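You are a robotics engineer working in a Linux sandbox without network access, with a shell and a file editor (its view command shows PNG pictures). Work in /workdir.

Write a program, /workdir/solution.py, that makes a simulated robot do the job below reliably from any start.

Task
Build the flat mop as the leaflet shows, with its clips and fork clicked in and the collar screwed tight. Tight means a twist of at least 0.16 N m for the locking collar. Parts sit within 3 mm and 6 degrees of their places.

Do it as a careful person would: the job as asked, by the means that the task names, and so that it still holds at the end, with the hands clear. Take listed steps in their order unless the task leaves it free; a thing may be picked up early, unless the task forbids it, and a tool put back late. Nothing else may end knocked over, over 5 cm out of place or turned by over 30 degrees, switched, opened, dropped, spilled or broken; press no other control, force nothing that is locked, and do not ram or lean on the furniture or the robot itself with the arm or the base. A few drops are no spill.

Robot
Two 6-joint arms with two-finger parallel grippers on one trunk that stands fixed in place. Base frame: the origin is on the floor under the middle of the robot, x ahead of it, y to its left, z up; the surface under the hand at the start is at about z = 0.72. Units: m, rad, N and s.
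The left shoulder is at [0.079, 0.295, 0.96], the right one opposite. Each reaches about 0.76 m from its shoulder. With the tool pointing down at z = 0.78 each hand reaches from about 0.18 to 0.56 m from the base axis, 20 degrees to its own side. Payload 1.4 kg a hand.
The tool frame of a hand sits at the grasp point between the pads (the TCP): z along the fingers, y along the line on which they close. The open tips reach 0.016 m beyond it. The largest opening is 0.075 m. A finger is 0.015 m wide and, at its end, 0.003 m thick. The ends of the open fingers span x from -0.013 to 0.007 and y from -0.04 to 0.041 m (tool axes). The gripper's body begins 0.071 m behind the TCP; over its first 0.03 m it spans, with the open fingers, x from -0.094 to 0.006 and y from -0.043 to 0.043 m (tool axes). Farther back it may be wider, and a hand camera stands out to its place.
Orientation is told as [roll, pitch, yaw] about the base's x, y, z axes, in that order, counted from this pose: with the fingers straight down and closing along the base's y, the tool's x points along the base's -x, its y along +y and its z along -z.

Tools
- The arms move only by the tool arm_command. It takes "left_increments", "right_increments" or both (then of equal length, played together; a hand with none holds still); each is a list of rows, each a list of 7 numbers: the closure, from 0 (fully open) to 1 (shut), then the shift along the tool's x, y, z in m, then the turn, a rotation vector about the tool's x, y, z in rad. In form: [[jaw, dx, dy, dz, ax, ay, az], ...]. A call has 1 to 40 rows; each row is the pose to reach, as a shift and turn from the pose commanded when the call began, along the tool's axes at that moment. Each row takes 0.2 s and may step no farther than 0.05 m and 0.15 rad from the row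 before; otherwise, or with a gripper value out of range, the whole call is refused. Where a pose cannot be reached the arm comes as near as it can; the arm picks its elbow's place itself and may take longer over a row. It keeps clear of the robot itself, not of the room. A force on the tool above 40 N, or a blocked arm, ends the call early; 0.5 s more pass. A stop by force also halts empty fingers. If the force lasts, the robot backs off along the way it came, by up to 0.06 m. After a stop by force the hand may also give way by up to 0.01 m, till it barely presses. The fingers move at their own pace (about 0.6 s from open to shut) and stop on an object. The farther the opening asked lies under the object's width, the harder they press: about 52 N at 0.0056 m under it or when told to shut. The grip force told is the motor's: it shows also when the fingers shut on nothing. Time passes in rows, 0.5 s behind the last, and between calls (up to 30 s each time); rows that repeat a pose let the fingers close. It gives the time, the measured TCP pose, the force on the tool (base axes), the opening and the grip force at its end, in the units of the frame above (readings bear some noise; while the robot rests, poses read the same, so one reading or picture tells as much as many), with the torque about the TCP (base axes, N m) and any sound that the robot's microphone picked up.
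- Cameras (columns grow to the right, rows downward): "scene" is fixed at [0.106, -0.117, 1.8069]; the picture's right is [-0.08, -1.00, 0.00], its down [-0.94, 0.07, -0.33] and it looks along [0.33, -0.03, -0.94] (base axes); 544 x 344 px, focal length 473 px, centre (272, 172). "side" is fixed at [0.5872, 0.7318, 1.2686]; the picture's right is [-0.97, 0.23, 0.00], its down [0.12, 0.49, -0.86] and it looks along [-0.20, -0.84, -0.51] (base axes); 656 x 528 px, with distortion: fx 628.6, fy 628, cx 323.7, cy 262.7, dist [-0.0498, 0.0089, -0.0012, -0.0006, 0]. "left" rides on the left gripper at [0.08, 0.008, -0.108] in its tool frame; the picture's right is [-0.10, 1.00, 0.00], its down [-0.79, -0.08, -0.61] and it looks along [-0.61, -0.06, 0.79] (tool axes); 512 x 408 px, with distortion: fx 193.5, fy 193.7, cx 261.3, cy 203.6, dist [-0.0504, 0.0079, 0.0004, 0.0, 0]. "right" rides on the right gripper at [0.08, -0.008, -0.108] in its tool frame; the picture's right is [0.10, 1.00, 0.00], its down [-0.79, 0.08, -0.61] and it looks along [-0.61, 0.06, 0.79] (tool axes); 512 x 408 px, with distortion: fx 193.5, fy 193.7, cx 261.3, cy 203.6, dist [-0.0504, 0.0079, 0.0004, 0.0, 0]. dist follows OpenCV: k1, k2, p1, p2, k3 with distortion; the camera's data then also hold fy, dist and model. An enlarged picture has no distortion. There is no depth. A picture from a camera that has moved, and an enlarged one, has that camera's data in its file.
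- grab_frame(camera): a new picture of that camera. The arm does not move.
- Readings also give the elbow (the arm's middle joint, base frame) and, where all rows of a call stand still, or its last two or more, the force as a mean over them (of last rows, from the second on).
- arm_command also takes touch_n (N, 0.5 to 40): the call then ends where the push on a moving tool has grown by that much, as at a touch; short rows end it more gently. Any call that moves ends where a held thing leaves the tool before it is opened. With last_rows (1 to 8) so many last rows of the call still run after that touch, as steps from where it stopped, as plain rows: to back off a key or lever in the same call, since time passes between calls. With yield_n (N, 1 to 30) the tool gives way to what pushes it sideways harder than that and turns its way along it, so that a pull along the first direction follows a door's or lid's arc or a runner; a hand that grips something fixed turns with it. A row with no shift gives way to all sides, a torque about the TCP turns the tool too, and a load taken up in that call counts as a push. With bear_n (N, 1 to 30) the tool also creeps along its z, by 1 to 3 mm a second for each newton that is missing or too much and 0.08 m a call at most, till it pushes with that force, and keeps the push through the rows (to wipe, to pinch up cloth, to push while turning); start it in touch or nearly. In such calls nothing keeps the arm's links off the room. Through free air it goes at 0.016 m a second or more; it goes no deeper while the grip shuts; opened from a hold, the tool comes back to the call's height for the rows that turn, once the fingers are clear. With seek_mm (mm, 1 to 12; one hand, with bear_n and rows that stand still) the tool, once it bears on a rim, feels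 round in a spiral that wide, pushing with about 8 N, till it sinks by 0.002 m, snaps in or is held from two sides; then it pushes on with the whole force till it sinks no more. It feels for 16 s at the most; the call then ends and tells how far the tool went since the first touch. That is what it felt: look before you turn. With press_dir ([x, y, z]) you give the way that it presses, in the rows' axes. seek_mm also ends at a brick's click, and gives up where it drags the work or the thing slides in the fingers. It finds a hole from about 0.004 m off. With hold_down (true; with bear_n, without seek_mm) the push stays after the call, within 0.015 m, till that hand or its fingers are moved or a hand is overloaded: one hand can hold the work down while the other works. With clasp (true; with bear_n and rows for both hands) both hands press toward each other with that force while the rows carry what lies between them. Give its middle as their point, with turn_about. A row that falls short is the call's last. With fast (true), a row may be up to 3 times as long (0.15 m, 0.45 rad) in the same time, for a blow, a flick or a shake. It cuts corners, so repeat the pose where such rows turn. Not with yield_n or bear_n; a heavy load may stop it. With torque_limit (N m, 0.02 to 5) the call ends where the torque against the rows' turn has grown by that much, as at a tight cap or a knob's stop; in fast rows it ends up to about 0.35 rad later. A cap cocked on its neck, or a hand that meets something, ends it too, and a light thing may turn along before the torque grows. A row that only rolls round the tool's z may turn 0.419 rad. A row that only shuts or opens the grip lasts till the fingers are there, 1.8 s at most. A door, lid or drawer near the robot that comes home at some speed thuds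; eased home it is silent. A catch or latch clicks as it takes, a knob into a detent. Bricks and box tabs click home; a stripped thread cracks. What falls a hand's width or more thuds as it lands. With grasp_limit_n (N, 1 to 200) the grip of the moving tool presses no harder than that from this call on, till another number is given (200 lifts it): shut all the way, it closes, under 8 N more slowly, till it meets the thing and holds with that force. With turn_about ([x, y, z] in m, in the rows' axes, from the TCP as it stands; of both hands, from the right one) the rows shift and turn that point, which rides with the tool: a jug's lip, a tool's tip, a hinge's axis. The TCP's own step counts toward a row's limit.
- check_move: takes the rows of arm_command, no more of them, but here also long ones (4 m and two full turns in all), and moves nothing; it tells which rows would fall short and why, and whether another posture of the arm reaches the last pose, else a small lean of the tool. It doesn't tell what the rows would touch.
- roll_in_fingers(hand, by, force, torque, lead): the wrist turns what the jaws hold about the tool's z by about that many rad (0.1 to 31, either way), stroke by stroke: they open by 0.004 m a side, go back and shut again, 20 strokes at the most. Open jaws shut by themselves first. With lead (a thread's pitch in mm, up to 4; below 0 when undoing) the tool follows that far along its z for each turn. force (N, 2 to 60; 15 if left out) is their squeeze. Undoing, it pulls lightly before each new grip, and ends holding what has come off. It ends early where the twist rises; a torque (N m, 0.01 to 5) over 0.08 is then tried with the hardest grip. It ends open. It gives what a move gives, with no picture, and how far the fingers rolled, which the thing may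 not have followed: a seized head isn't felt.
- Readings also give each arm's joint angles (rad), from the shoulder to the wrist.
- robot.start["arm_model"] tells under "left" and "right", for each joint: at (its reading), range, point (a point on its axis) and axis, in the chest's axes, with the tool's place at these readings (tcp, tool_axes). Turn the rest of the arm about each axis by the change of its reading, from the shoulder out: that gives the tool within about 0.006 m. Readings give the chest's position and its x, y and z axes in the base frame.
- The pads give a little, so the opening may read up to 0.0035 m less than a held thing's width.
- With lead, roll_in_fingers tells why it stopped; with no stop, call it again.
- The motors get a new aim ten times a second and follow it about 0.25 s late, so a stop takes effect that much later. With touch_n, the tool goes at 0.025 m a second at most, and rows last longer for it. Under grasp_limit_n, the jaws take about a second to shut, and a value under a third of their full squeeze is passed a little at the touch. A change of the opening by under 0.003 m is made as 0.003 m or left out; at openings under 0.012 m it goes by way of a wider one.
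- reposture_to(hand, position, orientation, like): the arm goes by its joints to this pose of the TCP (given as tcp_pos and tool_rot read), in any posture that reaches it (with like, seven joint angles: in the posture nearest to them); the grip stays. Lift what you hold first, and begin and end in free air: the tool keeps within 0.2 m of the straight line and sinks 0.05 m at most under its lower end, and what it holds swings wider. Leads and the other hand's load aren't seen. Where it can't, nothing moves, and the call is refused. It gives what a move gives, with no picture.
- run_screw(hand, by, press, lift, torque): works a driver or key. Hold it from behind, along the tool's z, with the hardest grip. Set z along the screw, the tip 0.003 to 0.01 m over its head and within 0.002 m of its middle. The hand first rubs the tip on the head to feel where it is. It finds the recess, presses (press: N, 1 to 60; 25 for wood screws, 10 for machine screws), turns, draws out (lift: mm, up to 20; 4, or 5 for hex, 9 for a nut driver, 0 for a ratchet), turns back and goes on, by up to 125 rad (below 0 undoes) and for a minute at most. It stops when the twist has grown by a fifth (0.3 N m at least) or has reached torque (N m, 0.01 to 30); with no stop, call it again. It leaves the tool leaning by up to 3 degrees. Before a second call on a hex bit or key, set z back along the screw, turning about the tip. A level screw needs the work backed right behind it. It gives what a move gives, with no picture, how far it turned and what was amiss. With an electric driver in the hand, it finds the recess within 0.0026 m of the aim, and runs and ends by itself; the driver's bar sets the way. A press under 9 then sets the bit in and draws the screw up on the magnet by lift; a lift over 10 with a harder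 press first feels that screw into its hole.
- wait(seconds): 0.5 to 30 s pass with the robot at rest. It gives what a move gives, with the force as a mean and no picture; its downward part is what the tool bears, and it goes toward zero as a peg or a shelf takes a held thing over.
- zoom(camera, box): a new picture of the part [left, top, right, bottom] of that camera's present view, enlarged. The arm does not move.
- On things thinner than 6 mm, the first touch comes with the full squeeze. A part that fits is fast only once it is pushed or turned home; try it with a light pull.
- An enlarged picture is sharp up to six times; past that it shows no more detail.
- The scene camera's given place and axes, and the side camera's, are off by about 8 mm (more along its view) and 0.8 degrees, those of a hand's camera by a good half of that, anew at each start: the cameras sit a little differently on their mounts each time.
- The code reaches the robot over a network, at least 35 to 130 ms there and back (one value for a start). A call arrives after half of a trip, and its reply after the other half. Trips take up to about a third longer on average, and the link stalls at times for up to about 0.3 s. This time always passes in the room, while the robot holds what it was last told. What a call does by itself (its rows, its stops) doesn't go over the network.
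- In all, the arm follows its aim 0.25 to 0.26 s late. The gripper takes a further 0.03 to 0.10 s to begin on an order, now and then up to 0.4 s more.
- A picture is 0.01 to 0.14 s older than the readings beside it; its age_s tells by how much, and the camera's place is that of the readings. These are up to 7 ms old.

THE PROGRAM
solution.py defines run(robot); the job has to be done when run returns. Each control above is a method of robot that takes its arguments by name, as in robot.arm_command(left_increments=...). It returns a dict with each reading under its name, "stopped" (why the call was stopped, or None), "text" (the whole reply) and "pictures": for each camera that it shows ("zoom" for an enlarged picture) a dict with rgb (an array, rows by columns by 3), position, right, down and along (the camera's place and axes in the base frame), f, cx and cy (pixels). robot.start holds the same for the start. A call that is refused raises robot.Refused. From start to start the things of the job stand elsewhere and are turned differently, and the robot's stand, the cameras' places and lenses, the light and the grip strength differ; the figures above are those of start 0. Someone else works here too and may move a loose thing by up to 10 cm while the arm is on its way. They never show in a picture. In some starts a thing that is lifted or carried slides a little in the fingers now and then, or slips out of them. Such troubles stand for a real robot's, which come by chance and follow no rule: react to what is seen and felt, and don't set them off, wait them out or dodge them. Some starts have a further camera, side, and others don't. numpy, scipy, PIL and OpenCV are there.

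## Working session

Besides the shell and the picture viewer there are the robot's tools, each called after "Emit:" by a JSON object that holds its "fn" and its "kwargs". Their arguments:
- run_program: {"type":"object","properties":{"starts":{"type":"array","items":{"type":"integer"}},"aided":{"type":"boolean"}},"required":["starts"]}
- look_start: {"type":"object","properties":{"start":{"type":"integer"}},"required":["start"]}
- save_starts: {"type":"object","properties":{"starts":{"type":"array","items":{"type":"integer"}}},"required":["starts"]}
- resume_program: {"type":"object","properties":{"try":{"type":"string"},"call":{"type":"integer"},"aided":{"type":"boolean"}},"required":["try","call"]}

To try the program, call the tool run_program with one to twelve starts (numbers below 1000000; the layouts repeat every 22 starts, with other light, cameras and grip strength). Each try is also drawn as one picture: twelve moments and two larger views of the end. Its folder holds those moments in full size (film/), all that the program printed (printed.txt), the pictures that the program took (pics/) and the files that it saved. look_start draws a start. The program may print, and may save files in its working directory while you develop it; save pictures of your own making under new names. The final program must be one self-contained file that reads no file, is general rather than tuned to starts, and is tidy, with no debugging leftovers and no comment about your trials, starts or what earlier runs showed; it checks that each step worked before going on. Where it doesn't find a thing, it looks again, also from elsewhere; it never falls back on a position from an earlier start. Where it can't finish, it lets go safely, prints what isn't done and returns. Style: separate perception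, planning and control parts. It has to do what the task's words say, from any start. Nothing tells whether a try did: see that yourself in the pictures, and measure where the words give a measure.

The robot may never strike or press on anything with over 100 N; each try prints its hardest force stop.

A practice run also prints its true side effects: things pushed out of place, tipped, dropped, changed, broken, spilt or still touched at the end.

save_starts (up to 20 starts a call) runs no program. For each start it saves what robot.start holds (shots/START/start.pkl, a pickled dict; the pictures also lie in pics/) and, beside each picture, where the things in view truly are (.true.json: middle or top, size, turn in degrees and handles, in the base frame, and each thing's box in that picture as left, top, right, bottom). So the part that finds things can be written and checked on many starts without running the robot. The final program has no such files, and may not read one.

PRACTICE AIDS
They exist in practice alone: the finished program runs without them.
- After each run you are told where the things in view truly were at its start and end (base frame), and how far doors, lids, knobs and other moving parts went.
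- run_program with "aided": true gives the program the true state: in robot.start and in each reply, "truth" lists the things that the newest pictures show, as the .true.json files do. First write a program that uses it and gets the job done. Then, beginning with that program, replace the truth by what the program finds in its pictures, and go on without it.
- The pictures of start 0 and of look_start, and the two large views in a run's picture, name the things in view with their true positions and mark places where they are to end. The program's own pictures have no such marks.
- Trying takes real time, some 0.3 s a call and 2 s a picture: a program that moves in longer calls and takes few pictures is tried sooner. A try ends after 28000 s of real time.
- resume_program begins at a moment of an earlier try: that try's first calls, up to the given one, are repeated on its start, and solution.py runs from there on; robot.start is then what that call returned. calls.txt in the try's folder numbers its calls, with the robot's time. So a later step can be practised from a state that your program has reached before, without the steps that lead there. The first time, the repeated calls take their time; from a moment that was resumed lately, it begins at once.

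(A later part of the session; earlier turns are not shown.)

```bash
cd /workdir && cat src/c_models.py
```

```text
# =============================================================================
# Models of the parts and the hands
# =============================================================================

COLOURS = TEAL, YELLOW, RED, DARK, GREY, WOOD, METAL, CLOTH = range(8)
ALONG_X = rot(Y * np.pi / 2)


@dataclass
class Shape:
    """What a camera can see of a rigid thing: convex solids with their colours, their edges and their skin.

    An edge sample has the columns: point, tangent, the normals of its two faces, rounding, colour.
    A skin sample has: point, normal, colour.
    """
    solids: list
    colours: list
    edges: np.ndarray
    skin: np.ndarray

    def moved(self, T):
        edges, skin = self.edges.copy(), self.skin.copy()
        for samples, vectors in ((edges, 4), (skin, 2)):
            for k in range(vectors):
                samples[:, 3 * k:3 * k + 3] = samples[:, 3 * k:3 * k + 3] @ T[:3, :3].T
            samples[:, :3] += T[:3, 3]
        return Shape([solid.moved(T) for solid in self.solids], self.colours, edges, skin)

    def __add__(self, other):
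        return Shape(self.solids + other.solids, self.colours + other.colours,
                     np.vstack([self.edges, other.edges]), np.vstack([self.skin, other.skin]))

    def faceless(self, margin=0.0):
        return Shape([solid.grown(margin) for solid in self.solids], self.colours, self.edges[:0], self.skin[:0])

    @property
    def corners(self):
        return np.vstack([solid.corners for solid in self.solids])


def sample_lines(a, b, spacing):
    """Points along the lines from a to b, and the line that each one belongs to."""
    counts = np.maximum(1, np.round(np.linalg.norm(b - a, axis=1) / spacing)).astype(int)
    line = np.repeat(np.arange(len(a)), counts)
    share = np.concatenate([(np.arange(n) + 0.5) / n for n in counts])
    return a[line] + (b - a)[line] * share[:, None], line


def body(colour, solids, rounding=0.8 * MM, spacing=2.5 * MM):
    edges, skin = [], []
    for solid in solids:
        a, b, left, right = solid.edges()
        points, line = sample_lines(a, b, spacing)
        left, right = left[line], right[line]
        core = points - rounding * (left + right) / (1 + np.maximum((left * right).sum(1, keepdims=True), 0))
        edges.append(np.c_[core, unit(b - a)[line], left, right, np.tile([rounding, colour], (len(line), 1))])
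        points, normals = solid.skin(1.6 * spacing)
        skin.append(np.c_[points, normals, np.full(len(points), colour)])
    return Shape(list(solids), [colour] * len(solids), np.vstack(edges), np.vstack(skin))


def rim(colour, outline, frame, spacing=2.5 * MM):
    """The edge of an opening in the face whose normal is the frame's z."""
    following = np.roll(outline, -1, axis=0)
    points, line = sample_lines(outline, following, spacing)
    edges = np.c_[points, unit(following - outline)[line], np.tile([*Z, *Z, 0, colour], (len(line), 1))]
    return Shape([], [], edges, np.zeros((0, 7))).moved(frame)


def mm(*values):
    return np.array(values, float) * MM


def mm_box(x, y, z):
    return box(*mm(x, y, z).T)


def mm_drum(*profile, frame=np.eye(4), count=32):
    return drum(mm(*profile), frame, count)


def cross_hole(colour, radius, x, z):
    """The mouth of a hole along x, in the face that looks away from the middle."""
    return rim(colour, ring(radius * MM, 0, 16), pose(rot(Y * np.sign(x) * np.pi / 2), mm(x, 0, z)))


PLATE_TOP = 18 * MM
CLIP_HOLES = mm((95, 23, 0), (95, -23, 0), (-95, 23, 0), (-95, -23, 0))
CLIP_STEM, CLIP_HEIGHT = mm(9, 19)
RECESS_DEPTH, FORK_BASE, FORK_HALF, FORK_HEIGHT, HINGE_HEIGHT = mm(9, 14.3, 21.5, 43.8, 32.8)
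SOCKET_HEIGHT, SOCKET_BORE, SOCKET_THREAD = mm(78, 40, 17.5)
PIN_LENGTH, TUBE_LENGTH, COLLAR_HEIGHT, STAND_HEIGHT, STAND_FLOOR = mm(46, 212, 27, 50, 8)
COLLAR_GRIP, COLLAR_WIDTH = mm(11, 39)


def plate_shape():
    corners = [ring(12.2 * MM, z * MM) + mm(x, y, 0) for x in (-117.5, 117.5) for y in (-35.2, 35.2) for z in (0, -11.5)]
    shape = body(TEAL, [Solid(np.vstack(corners))], 0.3 * MM, 4 * MM)
    for hole in CLIP_HOLES:
        shape += rim(TEAL, ring(7.9 * MM, 0, 16), shift(hole))
    recess = mm((22.5, 17.5, 0), (-22.5, 17.5, 0), (-22.5, -17.5, 0), (22.5, -17.5, 0))
    shape += rim(TEAL, recess, np.eye(4), 4 * MM)
    cloth = mm_box((-135, 135), (-52.5, 52.5), (-18, -12.5))
    return shape + Shape([cloth], [CLOTH], shape.edges[:0], shape.skin[:0])


def clip_shape():
    return body(YELLOW, [mm_drum((7.1, 0.4), (7.1, 9)), mm_drum((14, 9), (14, 16.8), (12, 19))], 0.2 * MM)


def fork_shape():
    solids = [mm_box((-21.5, 21.5), (-16.4, 16.4), (0, 14.3))]
    holes = []
    for side in (-1, 1):
        top = [(10.9 * np.cos(a), 32.9 + 10.9 * np.sin(a)) for a in np.linspace(0, np.pi, 11)]
        profile = top + [(-10.9, 14.3), (10.9, 14.3)]
        solids.append(Solid(mm(*[(side * x, y, z) for x in (12.5, 21.6) for y, z in profile])))
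        solids.append(mm_box((-12.6, 12.6), (side * 13.8, side * 16.6), (14.3, 19.5)))
        outer = cross_hole(DARK, 3.7, 21.6, 32.8)
        holes += [outer.moved(turn(Z * np.pi * (side < 0))), outer.moved(turn(Z * np.pi * (side < 0)) @ shift(mm(-34.1, 0, 0)))]
    return sum(holes, body(DARK, solids))


def socket_shape():
    shape = body(GREY, [mm_box((-11.8, 11.8), (-11, 11), (0, 33.4)), mm_drum((16, 33.4), (16, 60.3)),
                        mm_drum((14.15, 60.3), (14.15, 78))], 0.5 * MM)
    shape += rim(GREY, ring(11.5 * MM, 0), shift(Z * SOCKET_HEIGHT))
    return shape + cross_hole(GREY, 3.2, 11.8, 18.2) + cross_hole(GREY, 3.2, -11.8, 18.2)


def pin_shape():
    shaft = mm_drum((2.45, 0), (2.45, 43.6), (0.8, 46), frame=pose(ALONG_X), count=16)
    return body(RED, [mm_box((-23.8, 0), (-7.9, 7.9), (-7.9, 7.9))], 1.5 * MM, 2 * MM) + body(RED, [shaft], 0, 2 * MM)


def tube_shape():
    return (body(METAL, [mm_drum((11, 0), (11, 190))], 0.3 * MM, 4 * MM)
            + body(DARK, [mm_drum((8, 190), (8, 210), (6.5, 212))], 0.3 * MM))


def collar_shape():
    shape = body(RED, [mm_drum((19.6, 0), (19.6, 20.4)), mm_drum((18.1, 20.4), (18.1, 27))], 1 * MM)
    return (shape + rim(RED, ring(12.3 * MM, 0), shift(Z * COLLAR_HEIGHT))
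            + rim(RED, ring(14.7 * MM, 0), turn(X * np.pi)))


def stand_shape():
    return body(WOOD, [mm_box((-35, 35), (-35, 35), (0, 50))], 0.3 * MM, 4 * MM)


def leaflet_shape():
    """The leaning sheet with its large picture of the plate, which lies over the origin."""
    def sheet(colour, sides, ends, lift):
        return body(colour, [Solid(mm(*[(0.516 * s - 24 - lift + d, y, 0.855 * s) for s in ends for y in sides
                                        for d in (0, 0.5)]))], 0, 8 * MM)

    prop = Solid(mm(*[(x, y, z) for x, z in ((-23, 0), (137, 265), (170, 0)) for y in (-108, 312)]))
    paper, picture = sheet(CLOTH, (-108, 312), (0, 310), 0), sheet(TEAL, (-86, 86), (14, 80), 1)
    return picture + Shape([prop], [CLOTH], paper.edges, paper.skin[::12])


FINGER_TIP = mm((5.8, 16, 2.8), (-5.3, 16, 1.7), (-21.5, -3, 3.8), (5.7, -3, 6.3))
FINGER_MIDDLE = mm((5.7, -3, 6.3), (-21.5, -3, 3.8), (-43, -30, 15), (6, -30, 17))
FINGER_ROOT = mm((6, -30, 17), (-43, -30, 15), (-94, -55, 22), (-94, -66, 22), (7, -66, 22), (7, -55, 22))
FINGERS = [[Solid([(x, side * y, z) for x, z, thickness in profile for y in (0, thickness)])
            for profile in (FINGER_TIP, FINGER_MIDDLE, FINGER_ROOT)] for side in (-1, 1)]
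FINGER_REACH, WIDEST = mm(16, 75)
PADS, CAMERA = mm((0, 0, 11), (80, 0, -108))
HAND_BODY = [mm_box((-94, 6), (-43, 43), (-87, -58)), mm_box((-94, -70), (-20, 20), (-110, -87)),
             mm_drum((30, -190), (30, -87), frame=shift(mm(-44, 0, 0)), count=12),
             mm_box((-14, 78), (-12, 12), (-130, -114)),
             mm_box((-16, 16), (-23, 23), (-14, 14)).moved(pose(rot(-Y * 37 * DEG), mm(91, 0, -121)))]
FINGER_CLOUDS = [np.vstack([solid.cloud(9 * MM) for solid in finger]) for finger in FINGERS]
BODY_CLOUD = np.vstack([solid.cloud(14 * MM) for solid in HAND_BODY])


def finger_solids(width):
    return [solid.moved(shift(Y * side * width / 2)) for side, finger in zip((-1, 1), FINGERS) for solid in finger]


def hand_cloud(width):
    return np.vstack([BODY_CLOUD, FINGER_CLOUDS[0] - Y * width / 2, FINGER_CLOUDS[1] + Y * width / 2])


def fingertips_shape(width):
    shape = body(DARK, finger_solids(width)[::3], 0, 1.2 * MM)
    shape.edges = shape.edges[shape.edges[:, 2] > FINGER_TIP[:, 1].min() + 0.5 * MM]
    return shape


def resting(shape, R):
    """The pose in which the shape, turned by R, lies on the table over the origin."""
    corners = shape.corners @ R.T
    middle = (corners.min(axis=0) + corners.max(axis=0)) / 2
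    return pose(R, (-middle[0], -middle[1], TABLE_Z - corners[:, 2].min()))


@dataclass
class Grasp:
    """The tool's pose in a part's frame, the part's width between the pads, and how much less it is liked."""
    tool: np.ndarray
    width: float
    cost: float = 0.0


def pinches(point, axis, width, cost=0.0, short=0.0):
    """Grasps of a point of a part along a closing axis, from every side; the pads may stop short of it (all in mm)."""
    R = align(Y, axis) @ spins(Y, np.arange(0, 360, 3.75) * DEG)
    return [Grasp(T, width * MM, cost) for T in transforms(R, mm(*point) - R @ (PADS + short * MM * Z))]


@dataclass(eq=False)
class Kind:
    """A kind of part: its shape, how it can lie on the table and how it can be held.

    Its first rest is the usual one. It looks the same after a turn by the period about its z (0: any turn).
    """
    name: str
    shape: Shape
    colour: int
    period: float
    rests: list
    grasps: list = field(default_factory=list)
    centred: bool = True

    def __post_init__(self):
        self.rests = [resting(self.shape, rot(vector)) if self.centred else shift(TABLE_Z * Z) for vector in self.rests]
        corners = self.shape.corners
        self.middle = (corners.min(axis=0) + corners.max(axis=0)) / 2
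        self.radius = np.linalg.norm(corners - self.middle, axis=1).max()
        self.hull = Solid(corners)
        self.cloud = np.vstack([solid.cloud(10 * MM) for solid in self.shape.solids])
        self.twins = transforms(spins(Z, np.arange(0, 6.28, self.period or 15 * DEG)), 0 * Z)
        self.grasps = [grasp for grasp in self.grasps if min(
            solid.distance(apply(grasp.tool, BODY_CLOUD)).min() for solid in self.shape.solids) > 8 * MM]

    def twin_near(self, T, other):
        """The pose that looks like T and is turned least from the other."""
        R = T[:3, :3].T @ other[:3, :3]
        spin = np.arctan2(R[1, 0] - R[0, 1], R[0, 0] + R[1, 1])
        return T @ turn(Z * (spin - wrap(spin, self.period) if self.period else spin))


UPRIGHT, ON_SIDE, ON_END, UPSIDE_DOWN = 0 * X, X * np.pi / 2, Y * np.pi / 2, X * np.pi
PLATE = Kind("plate", plate_shape(), TEAL, np.pi, [UPRIGHT])
LEAFLET = Kind("leaflet", leaflet_shape(), TEAL, 2 * np.pi, [UPRIGHT], centred=False)
STAND = Kind("stand", stand_shape(), WOOD, np.pi / 2, [UPRIGHT])
CLIP = Kind("clip", clip_shape(), YELLOW, 0, [UPRIGHT, UPSIDE_DOWN, ON_SIDE, X * 52.7 * DEG],
            pinches((0, 0, 17.5), Y, 28) + pinches((0, 0, 19), Y, 28, 0.3))
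FORK = Kind("fork", fork_shape(), DARK, np.pi, [ON_SIDE, UPRIGHT, ON_END],
            pinches((0, 0, 27), X, 43) + pinches((17, 0, 22), Z, 44, 2) + pinches((17, 0, 22), -Z, 44, 2))
SOCKET = Kind("socket", socket_shape(), GREY, np.pi, [UPRIGHT, UPSIDE_DOWN, ON_SIDE, ON_END],
              [grasp for a in range(0, 180, 30) for grasp in pinches((0, 0, 47), rot(Z * a * DEG) @ X, 32)])
PIN = Kind("pin", pin_shape(), RED, 2 * np.pi, [UPRIGHT],
           [grasp for sign in (1, -1) for grasp in pinches((-14, 0, 2), sign * Y, 16) + pinches((-12, 0, 0), sign * X, 24, 4, 9)])
TUBE = Kind("tube", tube_shape(), METAL, 0, [ON_SIDE],
            pinches((0, 0, 100), Y, 22) + pinches((0, 0, 135), Y, 22, 0.3) + pinches((0, 0, 170), Y, 22, 0.6))
COLLAR = Kind("collar", collar_shape(), RED, 0, [UPRIGHT, UPSIDE_DOWN, ON_SIDE], pinches((0, 0, 11), Y, 39))


def thumbs(point, way, yaws, width=0):
    """Poses of the tool whose fingertips, that far apart, push a point of a part along a way (mm and degrees)."""
    R = (spins(Z, np.array(yaws) * DEG)[:, None] @ TOOL_DOWN @ spins(Y, np.arange(-50, 51, 5) * DEG)).reshape(-1, 3, 3)
    tips = mm(*itertools.product((-5.5, 5.5), (-3, 3), (0,)), *itertools.product((-12, 5.5), (-4, 4), (-8,)))
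    places = mm(*point) - np.outer((way @ R @ tips.T).max(axis=1), way) - R @ (FINGER_REACH * Z)
    return [Grasp(T, width * MM) for T in transforms(R, places)]


@dataclass
class Step:
    """A step of the leaflet: the part's seats in the plate's frame, the way in (in its own axes) and how deep.

    A part that may need a last push also has the ways to give it one.
    """
    kind: Kind
    seats: list
    way: np.ndarray
    depth: float
    presses: list = ()


FORK_SEAT = shift(-RECESS_DEPTH * Z)
SOCKET_SEAT = FORK_SEAT @ shift(FORK_BASE * Z)
TUBE_SEAT = SOCKET_SEAT @ shift((SOCKET_HEIGHT - SOCKET_BORE) * Z)
COLLAR_SEAT = SOCKET_SEAT @ shift((SOCKET_HEIGHT - SOCKET_THREAD) * Z)
PIN_SEATS = [turn(Z * a) @ FORK_SEAT @ shift((-FORK_HALF, 0, HINGE_HEIGHT)) for a in (0, np.pi)]
STEPS = [Step(CLIP, [shift(hole - CLIP_STEM * Z) for hole in CLIP_HOLES], -Z, CLIP_STEM, thumbs((0, 0, 19), -Z, [0]))] * 4 + [
    Step(FORK, [FORK_SEAT], -Z, RECESS_DEPTH, thumbs((0, 0, 43.8), -Z, [90], 31)),
    Step(SOCKET, [SOCKET_SEAT], -Z, FORK_HEIGHT - FORK_BASE),
    Step(PIN, PIN_SEATS, X, PIN_LENGTH, thumbs((-23.8, 0, -3), X, range(0, 360, 15))),
    Step(TUBE, [TUBE_SEAT], -Z, SOCKET_BORE),
    Step(COLLAR, [COLLAR_SEAT], -Z, TUBE_SEAT[2, 3] + TUBE_LENGTH - COLLAR_SEAT[2, 3])]
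```

```bash
cd /workdir && cat src/d_perception.py src/e_calibration.py src/e_search.py
```

```text
# =============================================================================
# Perception: fitting shapes to pictures
# =============================================================================

CLEAR_COLOURS = (TEAL, YELLOW, RED, WOOD)
OUTLINE_DOUBT = 0.07 * MM


def sample(image, uv):
    """The image's values at pixel places (..., 2)."""
    flat = uv.reshape(-1, 2).astype(np.float32)
    grid = np.resize(flat, (-(-max(len(flat), 1) // 1024), 1024, 2))
    values = cv2.remap(image, grid, None, cv2.INTER_LINEAR, borderMode=cv2.BORDER_REPLICATE)
    return values.reshape((-1,) + image.shape[2:])[:len(flat)].reshape(uv.shape[:-1] + image.shape[2:])


def thinned(count, most):
    return np.unique(np.linspace(0, count - 1, min(count, most)).astype(int))


def chroma(rgb):
    """Logarithms of red and of blue against green."""
    logs = np.log(rgb + 2.0)
    return logs[..., 0] - logs[..., 1], logs[..., 2] - logs[..., 1]


class View:
    """An undistorted picture with its camera's pose, the table's chroma in it and the solids that block it."""

    def __init__(self, rgb, camera, f, centre, table_chroma, blockers=()):
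        self.image = cv2.GaussianBlur(rgb.astype(np.float32), (0, 0), 0.8)
        self.camera, self.f, self.centre = camera, f, np.asarray(centre, float)
        self.table_chroma, self.blockers = table_chroma, list(blockers)

    @property
    def eye(self):
        return self.camera[:3, 3]

    def project(self, points):
        local = (points - self.eye) @ self.camera[:3, :3]
        return self.centre + self.f * local[..., :2] / np.maximum(local[..., 2:], 1e-3)

    def shows(self, uv, border=3):
        return ((uv > border) & (uv < np.array(self.image.shape[1::-1]) - 1 - border)).all(axis=-1)

    def scale(self, point):
        """Pixels for each metre at that point."""
        return self.f / max((point - self.eye) @ self.camera[:3, 2], 0.02)

    @cached_property
    def tints(self):
        """Red and blue against the table's, and the brightness against the picture's, as logarithms."""
        smooth = cv2.GaussianBlur(self.image, (0, 0), 0.9)
        red, blue = chroma(smooth)
        light = np.log(smooth.mean(axis=2) + 2)
        return red - self.table_chroma[0], blue - self.table_chroma[1], light - np.percentile(light[::8, ::8], 70)

    @cached_property
    def likeness(self):
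        """For each colour, how much each pixel looks like it, from 0 to 1."""
        red, blue, light = self.tints
        teal, scarlet = ramp(-red, 0.25, 0.5), ramp(red, 0.42, 0.65) * ramp(blue, -0.45, -0.25)
        yellow = ramp(-blue - red, 0.3, 0.55) * (1 - scarlet)
        plain = (1 - teal) * (1 - ramp(red, 0.15, 0.35))
        maps = {TEAL: teal, YELLOW: yellow, RED: scarlet,
                DARK: plain * ramp(blue - red, 0.05, 0.2) * ramp(-light, 0.25, 0.6),
                GREY: plain * ramp(blue - red, 0.0, 0.13) * ramp(light, -1.1, -0.6),
                WOOD: ramp(red - blue, 0.22, 0.4) * ramp(red, 0.08, 0.17) * (1 - scarlet) * (1 - yellow),
                METAL: plain * ramp(blue - red, -0.2, -0.05), CLOTH: plain}
        return [maps[colour].astype(np.float32) for colour in COLOURS]

    def like(self, colours, uv):
        """The likeness at pixel places (n, ..., 2) to each one's own colour (n)."""
        result = np.zeros(uv.shape[:-1], np.float32)
        for colour in np.unique(colours):
            result[colours == colour] = sample(self.likeness[colour], uv[colours == colour])
        return result

    @cached_property
    def edge_field(self):
        """Thin edges as vectors of their doubled angle, longer where they are clearer."""
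        dx, dy = (cv2.Sobel(self.image, cv2.CV_32F, *order, scale=1 / 4) for order in ((1, 0), (0, 1)))
        doubled = np.dstack([(dx * dx - dy * dy).sum(axis=2), 2 * (dx * dy).sum(axis=2)])
        power = np.linalg.norm(doubled, axis=2) + 1e-6
        strength = np.sqrt(power) / (self.image.mean(axis=2) + 25)
        ridge = strength > 0.85 * cv2.dilate(strength, np.ones((3, 3)))
        return doubled * (ridge * ramp(strength, 0.04, 0.16) / power)[..., None]


@dataclass
class Edges:
    """The edge samples of a shape that one view shows, in the shape's frame and in the picture."""
    points: np.ndarray
    uv: np.ndarray
    across: np.ndarray
    colour: np.ndarray
    outline: np.ndarray
    weight: np.ndarray
    outside: np.ndarray


def visible_edges(shape, T, view, blockers=(), most=400):
    eye = apply(inv(T), view.eye)
    ray = unit(eye - shape.edges[:, :3])
    a, b = (shape.edges[:, 6:9] * ray).sum(axis=1), (shape.edges[:, 9:12] * ray).sum(axis=1)
    flat = (shape.edges[:, 6:9] * shape.edges[:, 9:12]).sum(axis=1)
    contour, opening = a * b < 0, flat > 0.9999
    crease = (np.minimum(a, b) > 0.17) & (opening | (flat < 0.85))
    keep = np.flatnonzero((contour | crease) & (np.abs((shape.edges[:, 3:6] * ray).sum(axis=1)) < 0.96))
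    keep = keep[view.shows(view.project(apply(T, shape.edges[keep, :3])))]
    keep = keep[thinned(len(keep), most)]
    core, tangent, left, right, rest = np.split(shape.edges[keep], [3, 6, 9, 12], axis=1)
    a, b, contour, opening, flat = a[keep, None], b[keep, None], contour[keep], opening[keep], flat[keep, None]
    normal = unit(np.where(contour[:, None], left * np.abs(b) + right * np.abs(a), left + right))
    points, colour = core + rest[:, :1] * normal, rest[:, 1].astype(int)
    sharp = core + rest[:, :1] * (left + right) / (1 + np.maximum(flat, 0))
    world = apply(T, points)
    seen = ~hidden(shape.solids, eye, sharp + 0.1 * MM * normal, -0.03 * MM)
    seen &= ~hidden([*view.blockers, *blockers], view.eye, world + unit(view.eye - world) * 2.5 * MM, 1 * MM)
    seen &= (colour != DARK) | ~hidden(view.blockers, view.eye, 3 * world - 2 * view.eye, 1 * MM)
    outside = points + 2 * MM * normal
    outline = contour.copy()
    for solid, its_colour in zip(shape.solids, shape.colours):
        outline &= (colour != its_colour) | ~solid.crossed(eye, 3 * (points + 1 * MM * normal) - 2 * eye)
    uv = view.project(world)
    along = unit(view.project(apply(T, points + 0.1 * MM * tangent)) - uv)
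    across = np.c_[-along[:, 1], along[:, 0]]
    across *= np.where(((view.project(apply(T, outside)) - uv) * across).sum(axis=1) < 0, -1, 1)[:, None]
    weight = np.where(outline | opening, 1.0, 0.35)
    return Edges(*(column[seen] for column in (points, uv, across, colour, outline, weight, outside)))


def visible_skin(shape, T, view, blockers=(), most=120):
    """Points of the skin that the view shows, in the shape's frame, and their colours."""
    eye = apply(inv(T), view.eye)
    facing = (unit(eye - shape.skin[:, :3]) * shape.skin[:, 3:6]).sum(axis=1)
    skin = shape.skin[facing > 0.15 + 0.7 * (np.arange(len(facing)) * 0.618 % 1)]
    skin = skin[view.shows(view.project(apply(T, skin[:, :3])))]
    skin = skin[thinned(len(skin), most)]
    seen = ~hidden(shape.solids, eye, skin[:, :3] + 0.2 * MM * skin[:, 3:6])
    seen &= ~hidden([*view.blockers, *blockers], view.eye, apply(T, skin[:, :3]), 0.5 * MM)
    return skin[seen, :3], skin[seen, 6].astype(int)


def trace(view, edges, reach):
    """For each sample, the likeliest picture edge within reach pixels across it: its place and clearness."""
    reach = int(np.clip(np.ceil(reach), 2, 40))
    steps = np.arange(-reach - 3, reach + 4)
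    lines = edges.uv[:, None] + steps[:, None] * edges.across[:, None]
    along = np.c_[edges.across[:, 1], -edges.across[:, 0]][:, None]
    profile = sum(sample(view.image, lines + side * along) for side in (-2.6, -1.3, 0, 1.3, 2.6)) / 5
    slope = np.linalg.norm(profile[:, 2:] - profile[:, :-2], axis=2)[:, 1:-1]
    before, here, after = slope[:, :-2], slope[:, 1:-1], slope[:, 2:]
    contrast = here / (profile[:, 3:-3].mean(axis=2) + 25)
    like = view.like(edges.colour, lines)
    inner, outer = like[:, :-6], like[:, 6:]
    doubt = np.where(np.isin(edges.colour, CLEAR_COLOURS), 0.08, 0.45)[:, None]
    fitting = doubt + (1 - doubt) * inner * np.where(edges.outline[:, None], 1 - 0.9 * outer, outer)
    merit = ((here >= before) & (here > after)) * contrast / (contrast + 0.15) * fitting
    best = (merit * np.exp(-(steps[3:-3] / reach) ** 2)).argmax(axis=1)
    before, here, after, contrast, fitting, merit = (
        column[np.arange(len(best)), best] for column in (before, here, after, contrast, fitting, merit))
    offset = steps[3:-3][best] + np.clip((before - after) / (2 * np.minimum(before - 2 * here + after, -1e-6)), -0.5, 0.5)
    clearness = (merit > 0) * ramp(contrast, 0.03, 0.11) * ramp(fitting, 0, 0.45)
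    return edges.uv + offset[:, None] * edges.across, clearness


def belief(shifts, turns, axes=np.eye(3)):
    """The information on a pose that is known within these spreads along and about the given axes."""
    both = np.kron(np.eye(2), axes)
    return both @ np.diag(1 / np.r_[np.broadcast_to(shifts, 3), np.broadcast_to(turns, 3)] ** 2) @ both.T


@dataclass
class Fit:
    """A shape's pose from pictures; the pictures' own information on it and how well they bear it out."""
    pose: np.ndarray
    information: np.ndarray
    support: float
    colour: float
    count: int

    @property
    def score(self):
        return self.support * (0.4 + 0.6 * self.colour) * min(1.0, self.count / 25)


def fit_edges(shape, T, views, prior, reach=3 * MM, blockers=(), expected=None):
    """Moves the shape from T onto the views' edges; the prior holds it near the expected pose."""
    expected = T if expected is None else expected
    middle = shape.corners.mean(axis=0)
    reaches = [reach, reach]
    while reaches[-1] > 0.9 * MM:
        reaches.append(reaches[-1] * 0.6)
    for reach in reaches + reaches[-1:]:
        found = []
        for view in views:
            edges = visible_edges(shape, T, view, blockers)
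            if len(edges.points):
                scale = view.scale(apply(T, middle))
                found.append((view, edges, scale, *trace(view, edges, reach * scale)))
        for _ in range(3):
            information, pull, agreed, total, count = np.zeros((6, 6)), np.zeros(6), 0.0, 1e-9, 0
            for view, edges, scale, targets, clearness in found:
                world = apply(T, edges.points)
                local = (world - view.eye) @ view.camera[:3, :3]
                miss = ((targets - view.project(world)) * edges.across).sum(axis=1)
                slope = np.c_[edges.across, -(edges.across * local[:, :2]).sum(axis=1) / local[:, 2]]
                slope = slope * view.f / local[:, 2:] @ view.camera[:3, :3].T
                jacobian = np.c_[slope, np.cross(world - T[:3, 3], slope)]
                swelling = edges.outline * scale
                spread = np.hypot(0.35, 0.25 * reach * scale)
                weight = edges.weight * clearness / (1 + (miss / (2 * spread)) ** 2) ** 2 / (3 * spread**2)
                coupling = jacobian.T @ (weight * swelling)
                firmness = weight @ swelling**2 + 1 / OUTLINE_DOUBT**2
                information += jacobian.T @ (jacobian * weight[:, None]) - np.outer(coupling, coupling) / firmness
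                pull += jacobian.T @ (weight * miss) - coupling * (weight @ (swelling * miss)) / firmness
                agreed += edges.weight @ (clearness * (np.abs(miss) < np.hypot(0.9, 0.5 * MM * scale)))
                total, count = total + edges.weight.sum(), count + len(miss)
            T = nudge(T, np.linalg.solve(information + prior, pull + prior @ gap(T, expected)))
    likes = [np.zeros(1)]
    for view in views:
        points, colours = visible_skin(shape, T, view, blockers)
        likes.append(view.like(colours, view.project(apply(T, points))))
    return Fit(T, information, agreed / total, float(np.concatenate(likes).mean()), count)


def match(shape, poses, offsets, view, grain, blockers=(), keep=3):
    """The few poses, each shifted by one of the offsets, that look most like the view, for a grid of that grain."""
    blur = max(0.55 * grain * view.scale(apply(poses[0], shape.corners.mean(axis=0))), 0.7)
    edge_field = cv2.GaussianBlur(view.edge_field, (0, 0), blur) * max(1.0, 1.3 * blur)
    ranked = []
    for T in poses:
        edges = visible_edges(shape, T, view, blockers, most=140)
        skin, colours = visible_skin(shape, T, view, blockers, most=50)
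        if len(edges.points) < 12 or not len(skin) or not edges.outline.any():
            continue
        doubled = np.c_[edges.across[:, 0] ** 2 - edges.across[:, 1] ** 2, 2 * edges.across.prod(axis=1)]
        beside = (edges.points + (edges.outside - edges.points) * grain / (2 * MM))[edges.outline][::2]
        on_edges, inside, outside = (view.project(apply(T, points)[:, None] + offsets)
                                     for points in (edges.points, skin, beside))
        lines = np.minimum((sample(edge_field, on_edges) * doubled[:, None]).sum(axis=2), 1)
        merit = (edges.weight @ (lines * view.shows(on_edges, 0)) / edges.weight.sum()
                 + (view.like(colours, inside) * view.shows(inside, 0)).mean(axis=0)
                 - 0.7 * view.like(edges.colour[edges.outline][::2], outside).mean(axis=0))
        ranked += [(merit[k], shift(offsets[k]) @ T) for k in np.argsort(-merit)[:6]]
    best = []
    for _, T in sorted(ranked, key=lambda item: -item[0]):
        steps = [gap(T, other) for other in best]
        if all(np.linalg.norm(step[:3]) > 2.5 * grain or np.linalg.norm(step[3:]) > 0.4 for step in steps):
            best.append(T)
            if len(best) == keep:
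                break
    return best


def disc(radius, grain, u=X, v=Y):
    """Offsets on a grid in the plane of u and v."""
    steps = np.arange(-int(radius / grain), int(radius / grain) + 1) * grain
    a, b = (column.ravel() for column in np.meshgrid(steps, steps))
    return (np.outer(a, u) + np.outer(b, v))[np.hypot(a, b) <= radius]


def rest_poses(kind, place, rests=None):
    """Ways in which a part may lie with its middle over a place, turned in small steps."""
    poses = []
    for rest in kind.rests[:rests]:
        period = kind.period if abs(rest[2, 2]) > 0.99 else 2 * np.pi
        poses += [shift((*place[:2], 0)) @ turn(Z * a) @ rest for a in np.arange(0, max(period, 0.01), 12 * DEG)]
    return poses


def find_near(kind, poses, view, radius, doubt=1.0, blockers=()):
    """The best fit of a part on the table within the radius of these poses; doubt widens the camera's errors."""
    grain = max(kind.radius / 12, 2 * MM)
    prior = belief((0.02, 0.02, 1.5 * MM * doubt), (0.4 * DEG * doubt, 0.4 * DEG * doubt, 0.3))
    starts = match(kind.shape, poses, disc(radius, grain), view, grain, blockers)
    fits = [fit_edges(kind.shape, T, [view], prior, 1.6 * grain, blockers) for T in starts]
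    return max(fits, key=lambda fit: fit.score, default=Fit(poses[0], np.zeros((6, 6)), 0.0, 0.0, 0))
# =============================================================================
# Perception: where the hands truly are
# =============================================================================

def fit_fingertips(view, width):
    """Where the open fingers are in a view whose camera is given in the tool's frame."""
    shape, (right, down, along) = fingertips_shape(width), view.camera[:3, :3].T
    offsets = np.vstack([disc(15 * MM, 1.5 * MM, right, down) + depth * along for depth in mm(*range(-18, 19, 3))])
    fits = [fit_edges(shape, T, [view], belief(6 * MM, 0.4 * DEG), 2.5 * MM, expected=np.eye(4))
            for T in match(shape, [np.eye(4)], offsets, view, 2 * MM)]
    return max(fits, key=lambda fit: fit.support)


class Calibration:
    """A Kalman filter on the arms' errors, fed with the plate as seen from the hands.

    For each arm it holds six joint offsets, the shift and lean of its base and the error of its flange;
    the last three entries are the plate's x, y and heading.
    """
    ARM_SPREAD = np.r_[0.009, 0.009, 0.009, 0.04, 0.025, 0.045, mm(6, 3, 3), 0.008, 0.008, mm(1.5, 1, 1.5), [0.005] * 3]
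    SIGHT_SPREAD = np.r_[[0.9 * MM] * 3, [0.0035] * 3]

    def __init__(self):
        self.state = np.zeros(2 * len(self.ARM_SPREAD) + 3)
        self.spread = np.diag(np.r_[self.ARM_SPREAD, self.ARM_SPREAD, 1, 1, 1] ** 2)

    def errors(self, hand, state=None):
        return (self.state if state is None else state)[:-3].reshape(2, -1)[HANDS.index(hand)]

    def tool(self, hand, reading, state=None):
        """The tool's true pose at a reading."""
        errors = self.errors(hand, state)
        base = shift(errors[6:9]) @ turn(np.r_[errors[9:11], 0], ARM_BASE[hand])
        return base @ forward(hand, inverse(hand, reading)[0] + errors[:6]) @ nudge(np.eye(4), errors[11:])

    def reading(self, hand, tool):
        """The reading at which the tool truly has this pose."""
        reading = tool
        for _ in range(4):
            reading = nudge(reading, gap(self.tool(hand, reading), tool))
        return reading

    def plate(self, state=None):
        x, y, yaw = (self.state if state is None else state)[-3:]
        return pose(rot(Z * yaw), (x, y, TABLE_Z + PLATE_TOP))

    def loosen_plate(self, spread, T=None):
        """Lets the plate have moved by about that far, to the pose T if one is given."""
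        self.spread[-3:, -3:] += np.diag([spread, spread, spread / 0.1]) ** 2
        if T is not None:
            self.state[-3:] = T[0, 3], T[1, 3], heading(T[:3, 0])

    def update(self, hand, reading, fit):
        """Takes in a fit of the plate that was made with the present state."""
        in_tool = inv(self.tool(hand, reading)) @ fit.pose
        noise = np.linalg.inv(fit.information + belief(0.05, 0.3)) * 4 + np.diag(self.SIGHT_SPREAD**2)

        def miss(state):
            return gap(self.plate(state), self.tool(hand, reading, state) @ in_tool)

        state = self.state
        for _ in range(2):
            now = miss(state)
            slope = np.array([miss(state + 1e-5 * e) - now for e in np.eye(len(state))]).T / 1e-5
            gain = self.spread @ slope.T @ np.linalg.inv(slope @ self.spread @ slope.T + noise)
            state = self.state - gain @ (now + slope @ (self.state - state))
        self.state, self.spread = state, self.spread - gain @ slope @ self.spread
# =============================================================================
# Perception: searching the table
# =============================================================================

SURE, GOOD, LIKELY, FAINT = 0.65, 0.45, 0.4, 0.25
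CELL = 3 * MM
GRID = np.stack(np.meshgrid(np.arange(0.17, 0.88, CELL), np.arange(-0.9, 0.6, CELL), indexing="ij"), axis=-1)
BLOBS = {LEAFLET: (0.04, 0.035), STAND: (0.035, 0.025), CLIP: (0.014, 0.01),
         FORK: (0.018, 0.015), SOCKET: (0.04, 0.013), PIN: (0.008, 0.008), TUBE: (0.011, 0.009),
         COLLAR: (0.015, 0.014)}


@dataclass(eq=False)
class Thing:
    """A thing with its pose, and how well the pictures bore that out."""
    kind: Kind
    pose: np.ndarray
    score: float = 1.0

    @property
    def middle(self):
        return apply(self.pose, self.kind.middle)

    @property
    def hull(self):
        return self.kind.hull.moved(self.pose)

    @property
    def solids(self):
        return [solid.moved(self.pose) for solid in self.kind.shape.solids]


def from_above(view, image, height):
    """An image of the view laid out on the table's grid at a height, and the cells that the view shows."""
    points = np.dstack([GRID, np.full(GRID.shape[:2], TABLE_Z + height)])
    uv = view.project(points)
    shown = view.shows(uv) & ((points - view.eye) @ view.camera[:3, 2] > 0.03)
    return sample(image, uv) * shown, shown


def blobs(kind, view, blockers, most):
    """Places where the view shows a patch of the part's colour and about its size, each after its clearness."""
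    height, size = BLOBS[kind]
    like, shown = from_above(view, view.likeness[kind.colour], height)
    inner, outer, known = (cv2.GaussianBlur(image, (0, 0), share * size / CELL)
                           for image, share in ((like, 0.5), (like, 1.6), (shown.astype(np.float32), 1.6)))
    response = (inner - outer / np.maximum(known, 0.3)) * shown
    peaks = (response > 0.12) & (response == cv2.dilate(response, np.ones((2 * int(1.5 * size / CELL) + 1,) * 2)))
    places = np.c_[GRID[peaks], np.full(peaks.sum(), TABLE_Z + height)]
    free = ~hidden([*view.blockers, *blockers], view.eye, places, 6 * MM)
    return sorted(zip(response[peaks][free], places[free]), key=lambda blob: -blob[0])[:most]


def teal_patches(view):
    """The middles of the largest patches of the plate's colour."""
    like = cv2.GaussianBlur(from_above(view, view.likeness[TEAL], PLATE_TOP)[0], (0, 0), 2)
    outlines = cv2.findContours((like > 0.4).astype(np.uint8), cv2.RETR_EXTERNAL, cv2.CHAIN_APPROX_SIMPLE)[0]
    middles = [cv2.minAreaRect(outline)[0] for outline in sorted(outlines, key=cv2.contourArea, reverse=True)[:3]]
    return [np.r_[GRID[int(row), int(column)], TABLE_Z + PLATE_TOP] for column, row in middles]


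def floor_at(things, place):
    """The height over the table of what a part lies on at a place."""
    hulls = [thing.hull for thing in things if thing.kind in (PLATE, STAND)]
    return max((hull.high[2] - TABLE_Z for hull in hulls if hull.distance(np.r_[place[:2], hull.high[2] - MM]) < 0), default=0)


def search(kind, views, known, most, rests=1, doubt=3.0, found=(), mistaken=()):
    """The things of a kind that the views show apart from the known ones, with those found before; clearest first.

    A find counts less where one has proved mistaken before.
    """
    found, blockers = list(found), [solid for thing in known for solid in thing.solids]
    places = [(*blob, view) for view in views for blob in blobs(kind, view, blockers, most + 2)]
    for _, place, view in sorted(places, key=lambda item: -item[0])[:3 * most + 6]:
        sure = [thing for thing in found if thing.score > SURE]
        if len(sure) >= most:
            break
        if any(np.linalg.norm((thing.middle - place)[:2]) < 0.035 for thing in sure):
            continue
        radius = 0.01 + 0.45 * BLOBS[kind][1] + kind.radius / 4
        poses = [shift(floor_at(known, place) * Z) @ T for T in rest_poses(kind, place, rests)]
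        fit = find_near(kind, poses, view, radius, doubt, blockers)
        new = Thing(kind, fit.pose, fit.score * standing_out(kind, fit.pose, view))
        new.score *= 0.6 ** sum(old.kind is kind and np.linalg.norm(old.middle - new.middle) < 0.02 for old in mistaken)
        same = [thing for thing in found if np.linalg.norm((thing.middle - new.middle)[:2]) < max(0.027, kind.radius)]
        if all(new.score > thing.score for thing in same):
            found = [thing for thing in found if thing not in same] + [new]
    return sorted(found, key=lambda thing: -thing.score)


def find_tube(views, stand, known, may_lie):
    """The tube: in its stand, unless it may have been dropped and is seen lying."""
    lying = search(TUBE, views, known, 1) if may_lie else []
    upright = Thing(TUBE, stand.pose @ shift(STAND_FLOOR * Z), SURE)
    return [max(lying + [upright], key=lambda thing: thing.score)]


def standing_out(kind, T, view):
    """How much of the shape's outline has another colour beside it."""
    edges = visible_edges(kind.shape, T, view)
    ours = edges.outline & (edges.colour == kind.colour)
    if not ours.any():
        return 0.0
    beside = edges.points + 2 * (edges.outside - edges.points)
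    return 1 - 0.6 * view.like(edges.colour[ours], view.project(apply(T, beside[ours]))).mean()


def bare_table(views):
    """The cells in which some view shows nothing but the table."""
    bare = np.zeros(GRID.shape[:2], bool)
    for view in views:
        red, blue, light = view.tints
        plain = (np.abs(blue - red) < 0.11) & (np.abs(red) < 0.07) & (light > -1.2)
        bare |= from_above(view, plain.astype(np.float32), 0)[0] > 0.5
    return cv2.medianBlur(bare.astype(np.uint8), 5) > 0


def right_edge(bare):
    """The y at which the table ends on the right, where a wall may stand."""
    share = bare[(GRID[:, 0, 0] > 0.25) & (GRID[:, 0, 0] < 0.58)].mean(axis=0)
    solid = np.convolve(share > 0.45, np.ones(15), "full")[14:] == 15
    return GRID[0, solid.argmax(), 1]


def hole_darkness(T, view):
    """How much darker the view is in the socket's cross hole than around it; middling if it shows none."""
    eye = apply(inv(T), view.eye)
    centre = np.array([np.sign(eye[0]) * 11.8 * MM, 0, HINGE_HEIGHT - FORK_BASE])
    if abs(unit(eye - centre)[0]) < 0.3:
        return 0.15
    inside, around = (np.median(sample(view.tints[2], view.project(apply(T, centre + ring(r, 0, 12) @ ALONG_X.T))))
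                      for r in mm(1.3, 5.5))
    return float(around - inside)
```

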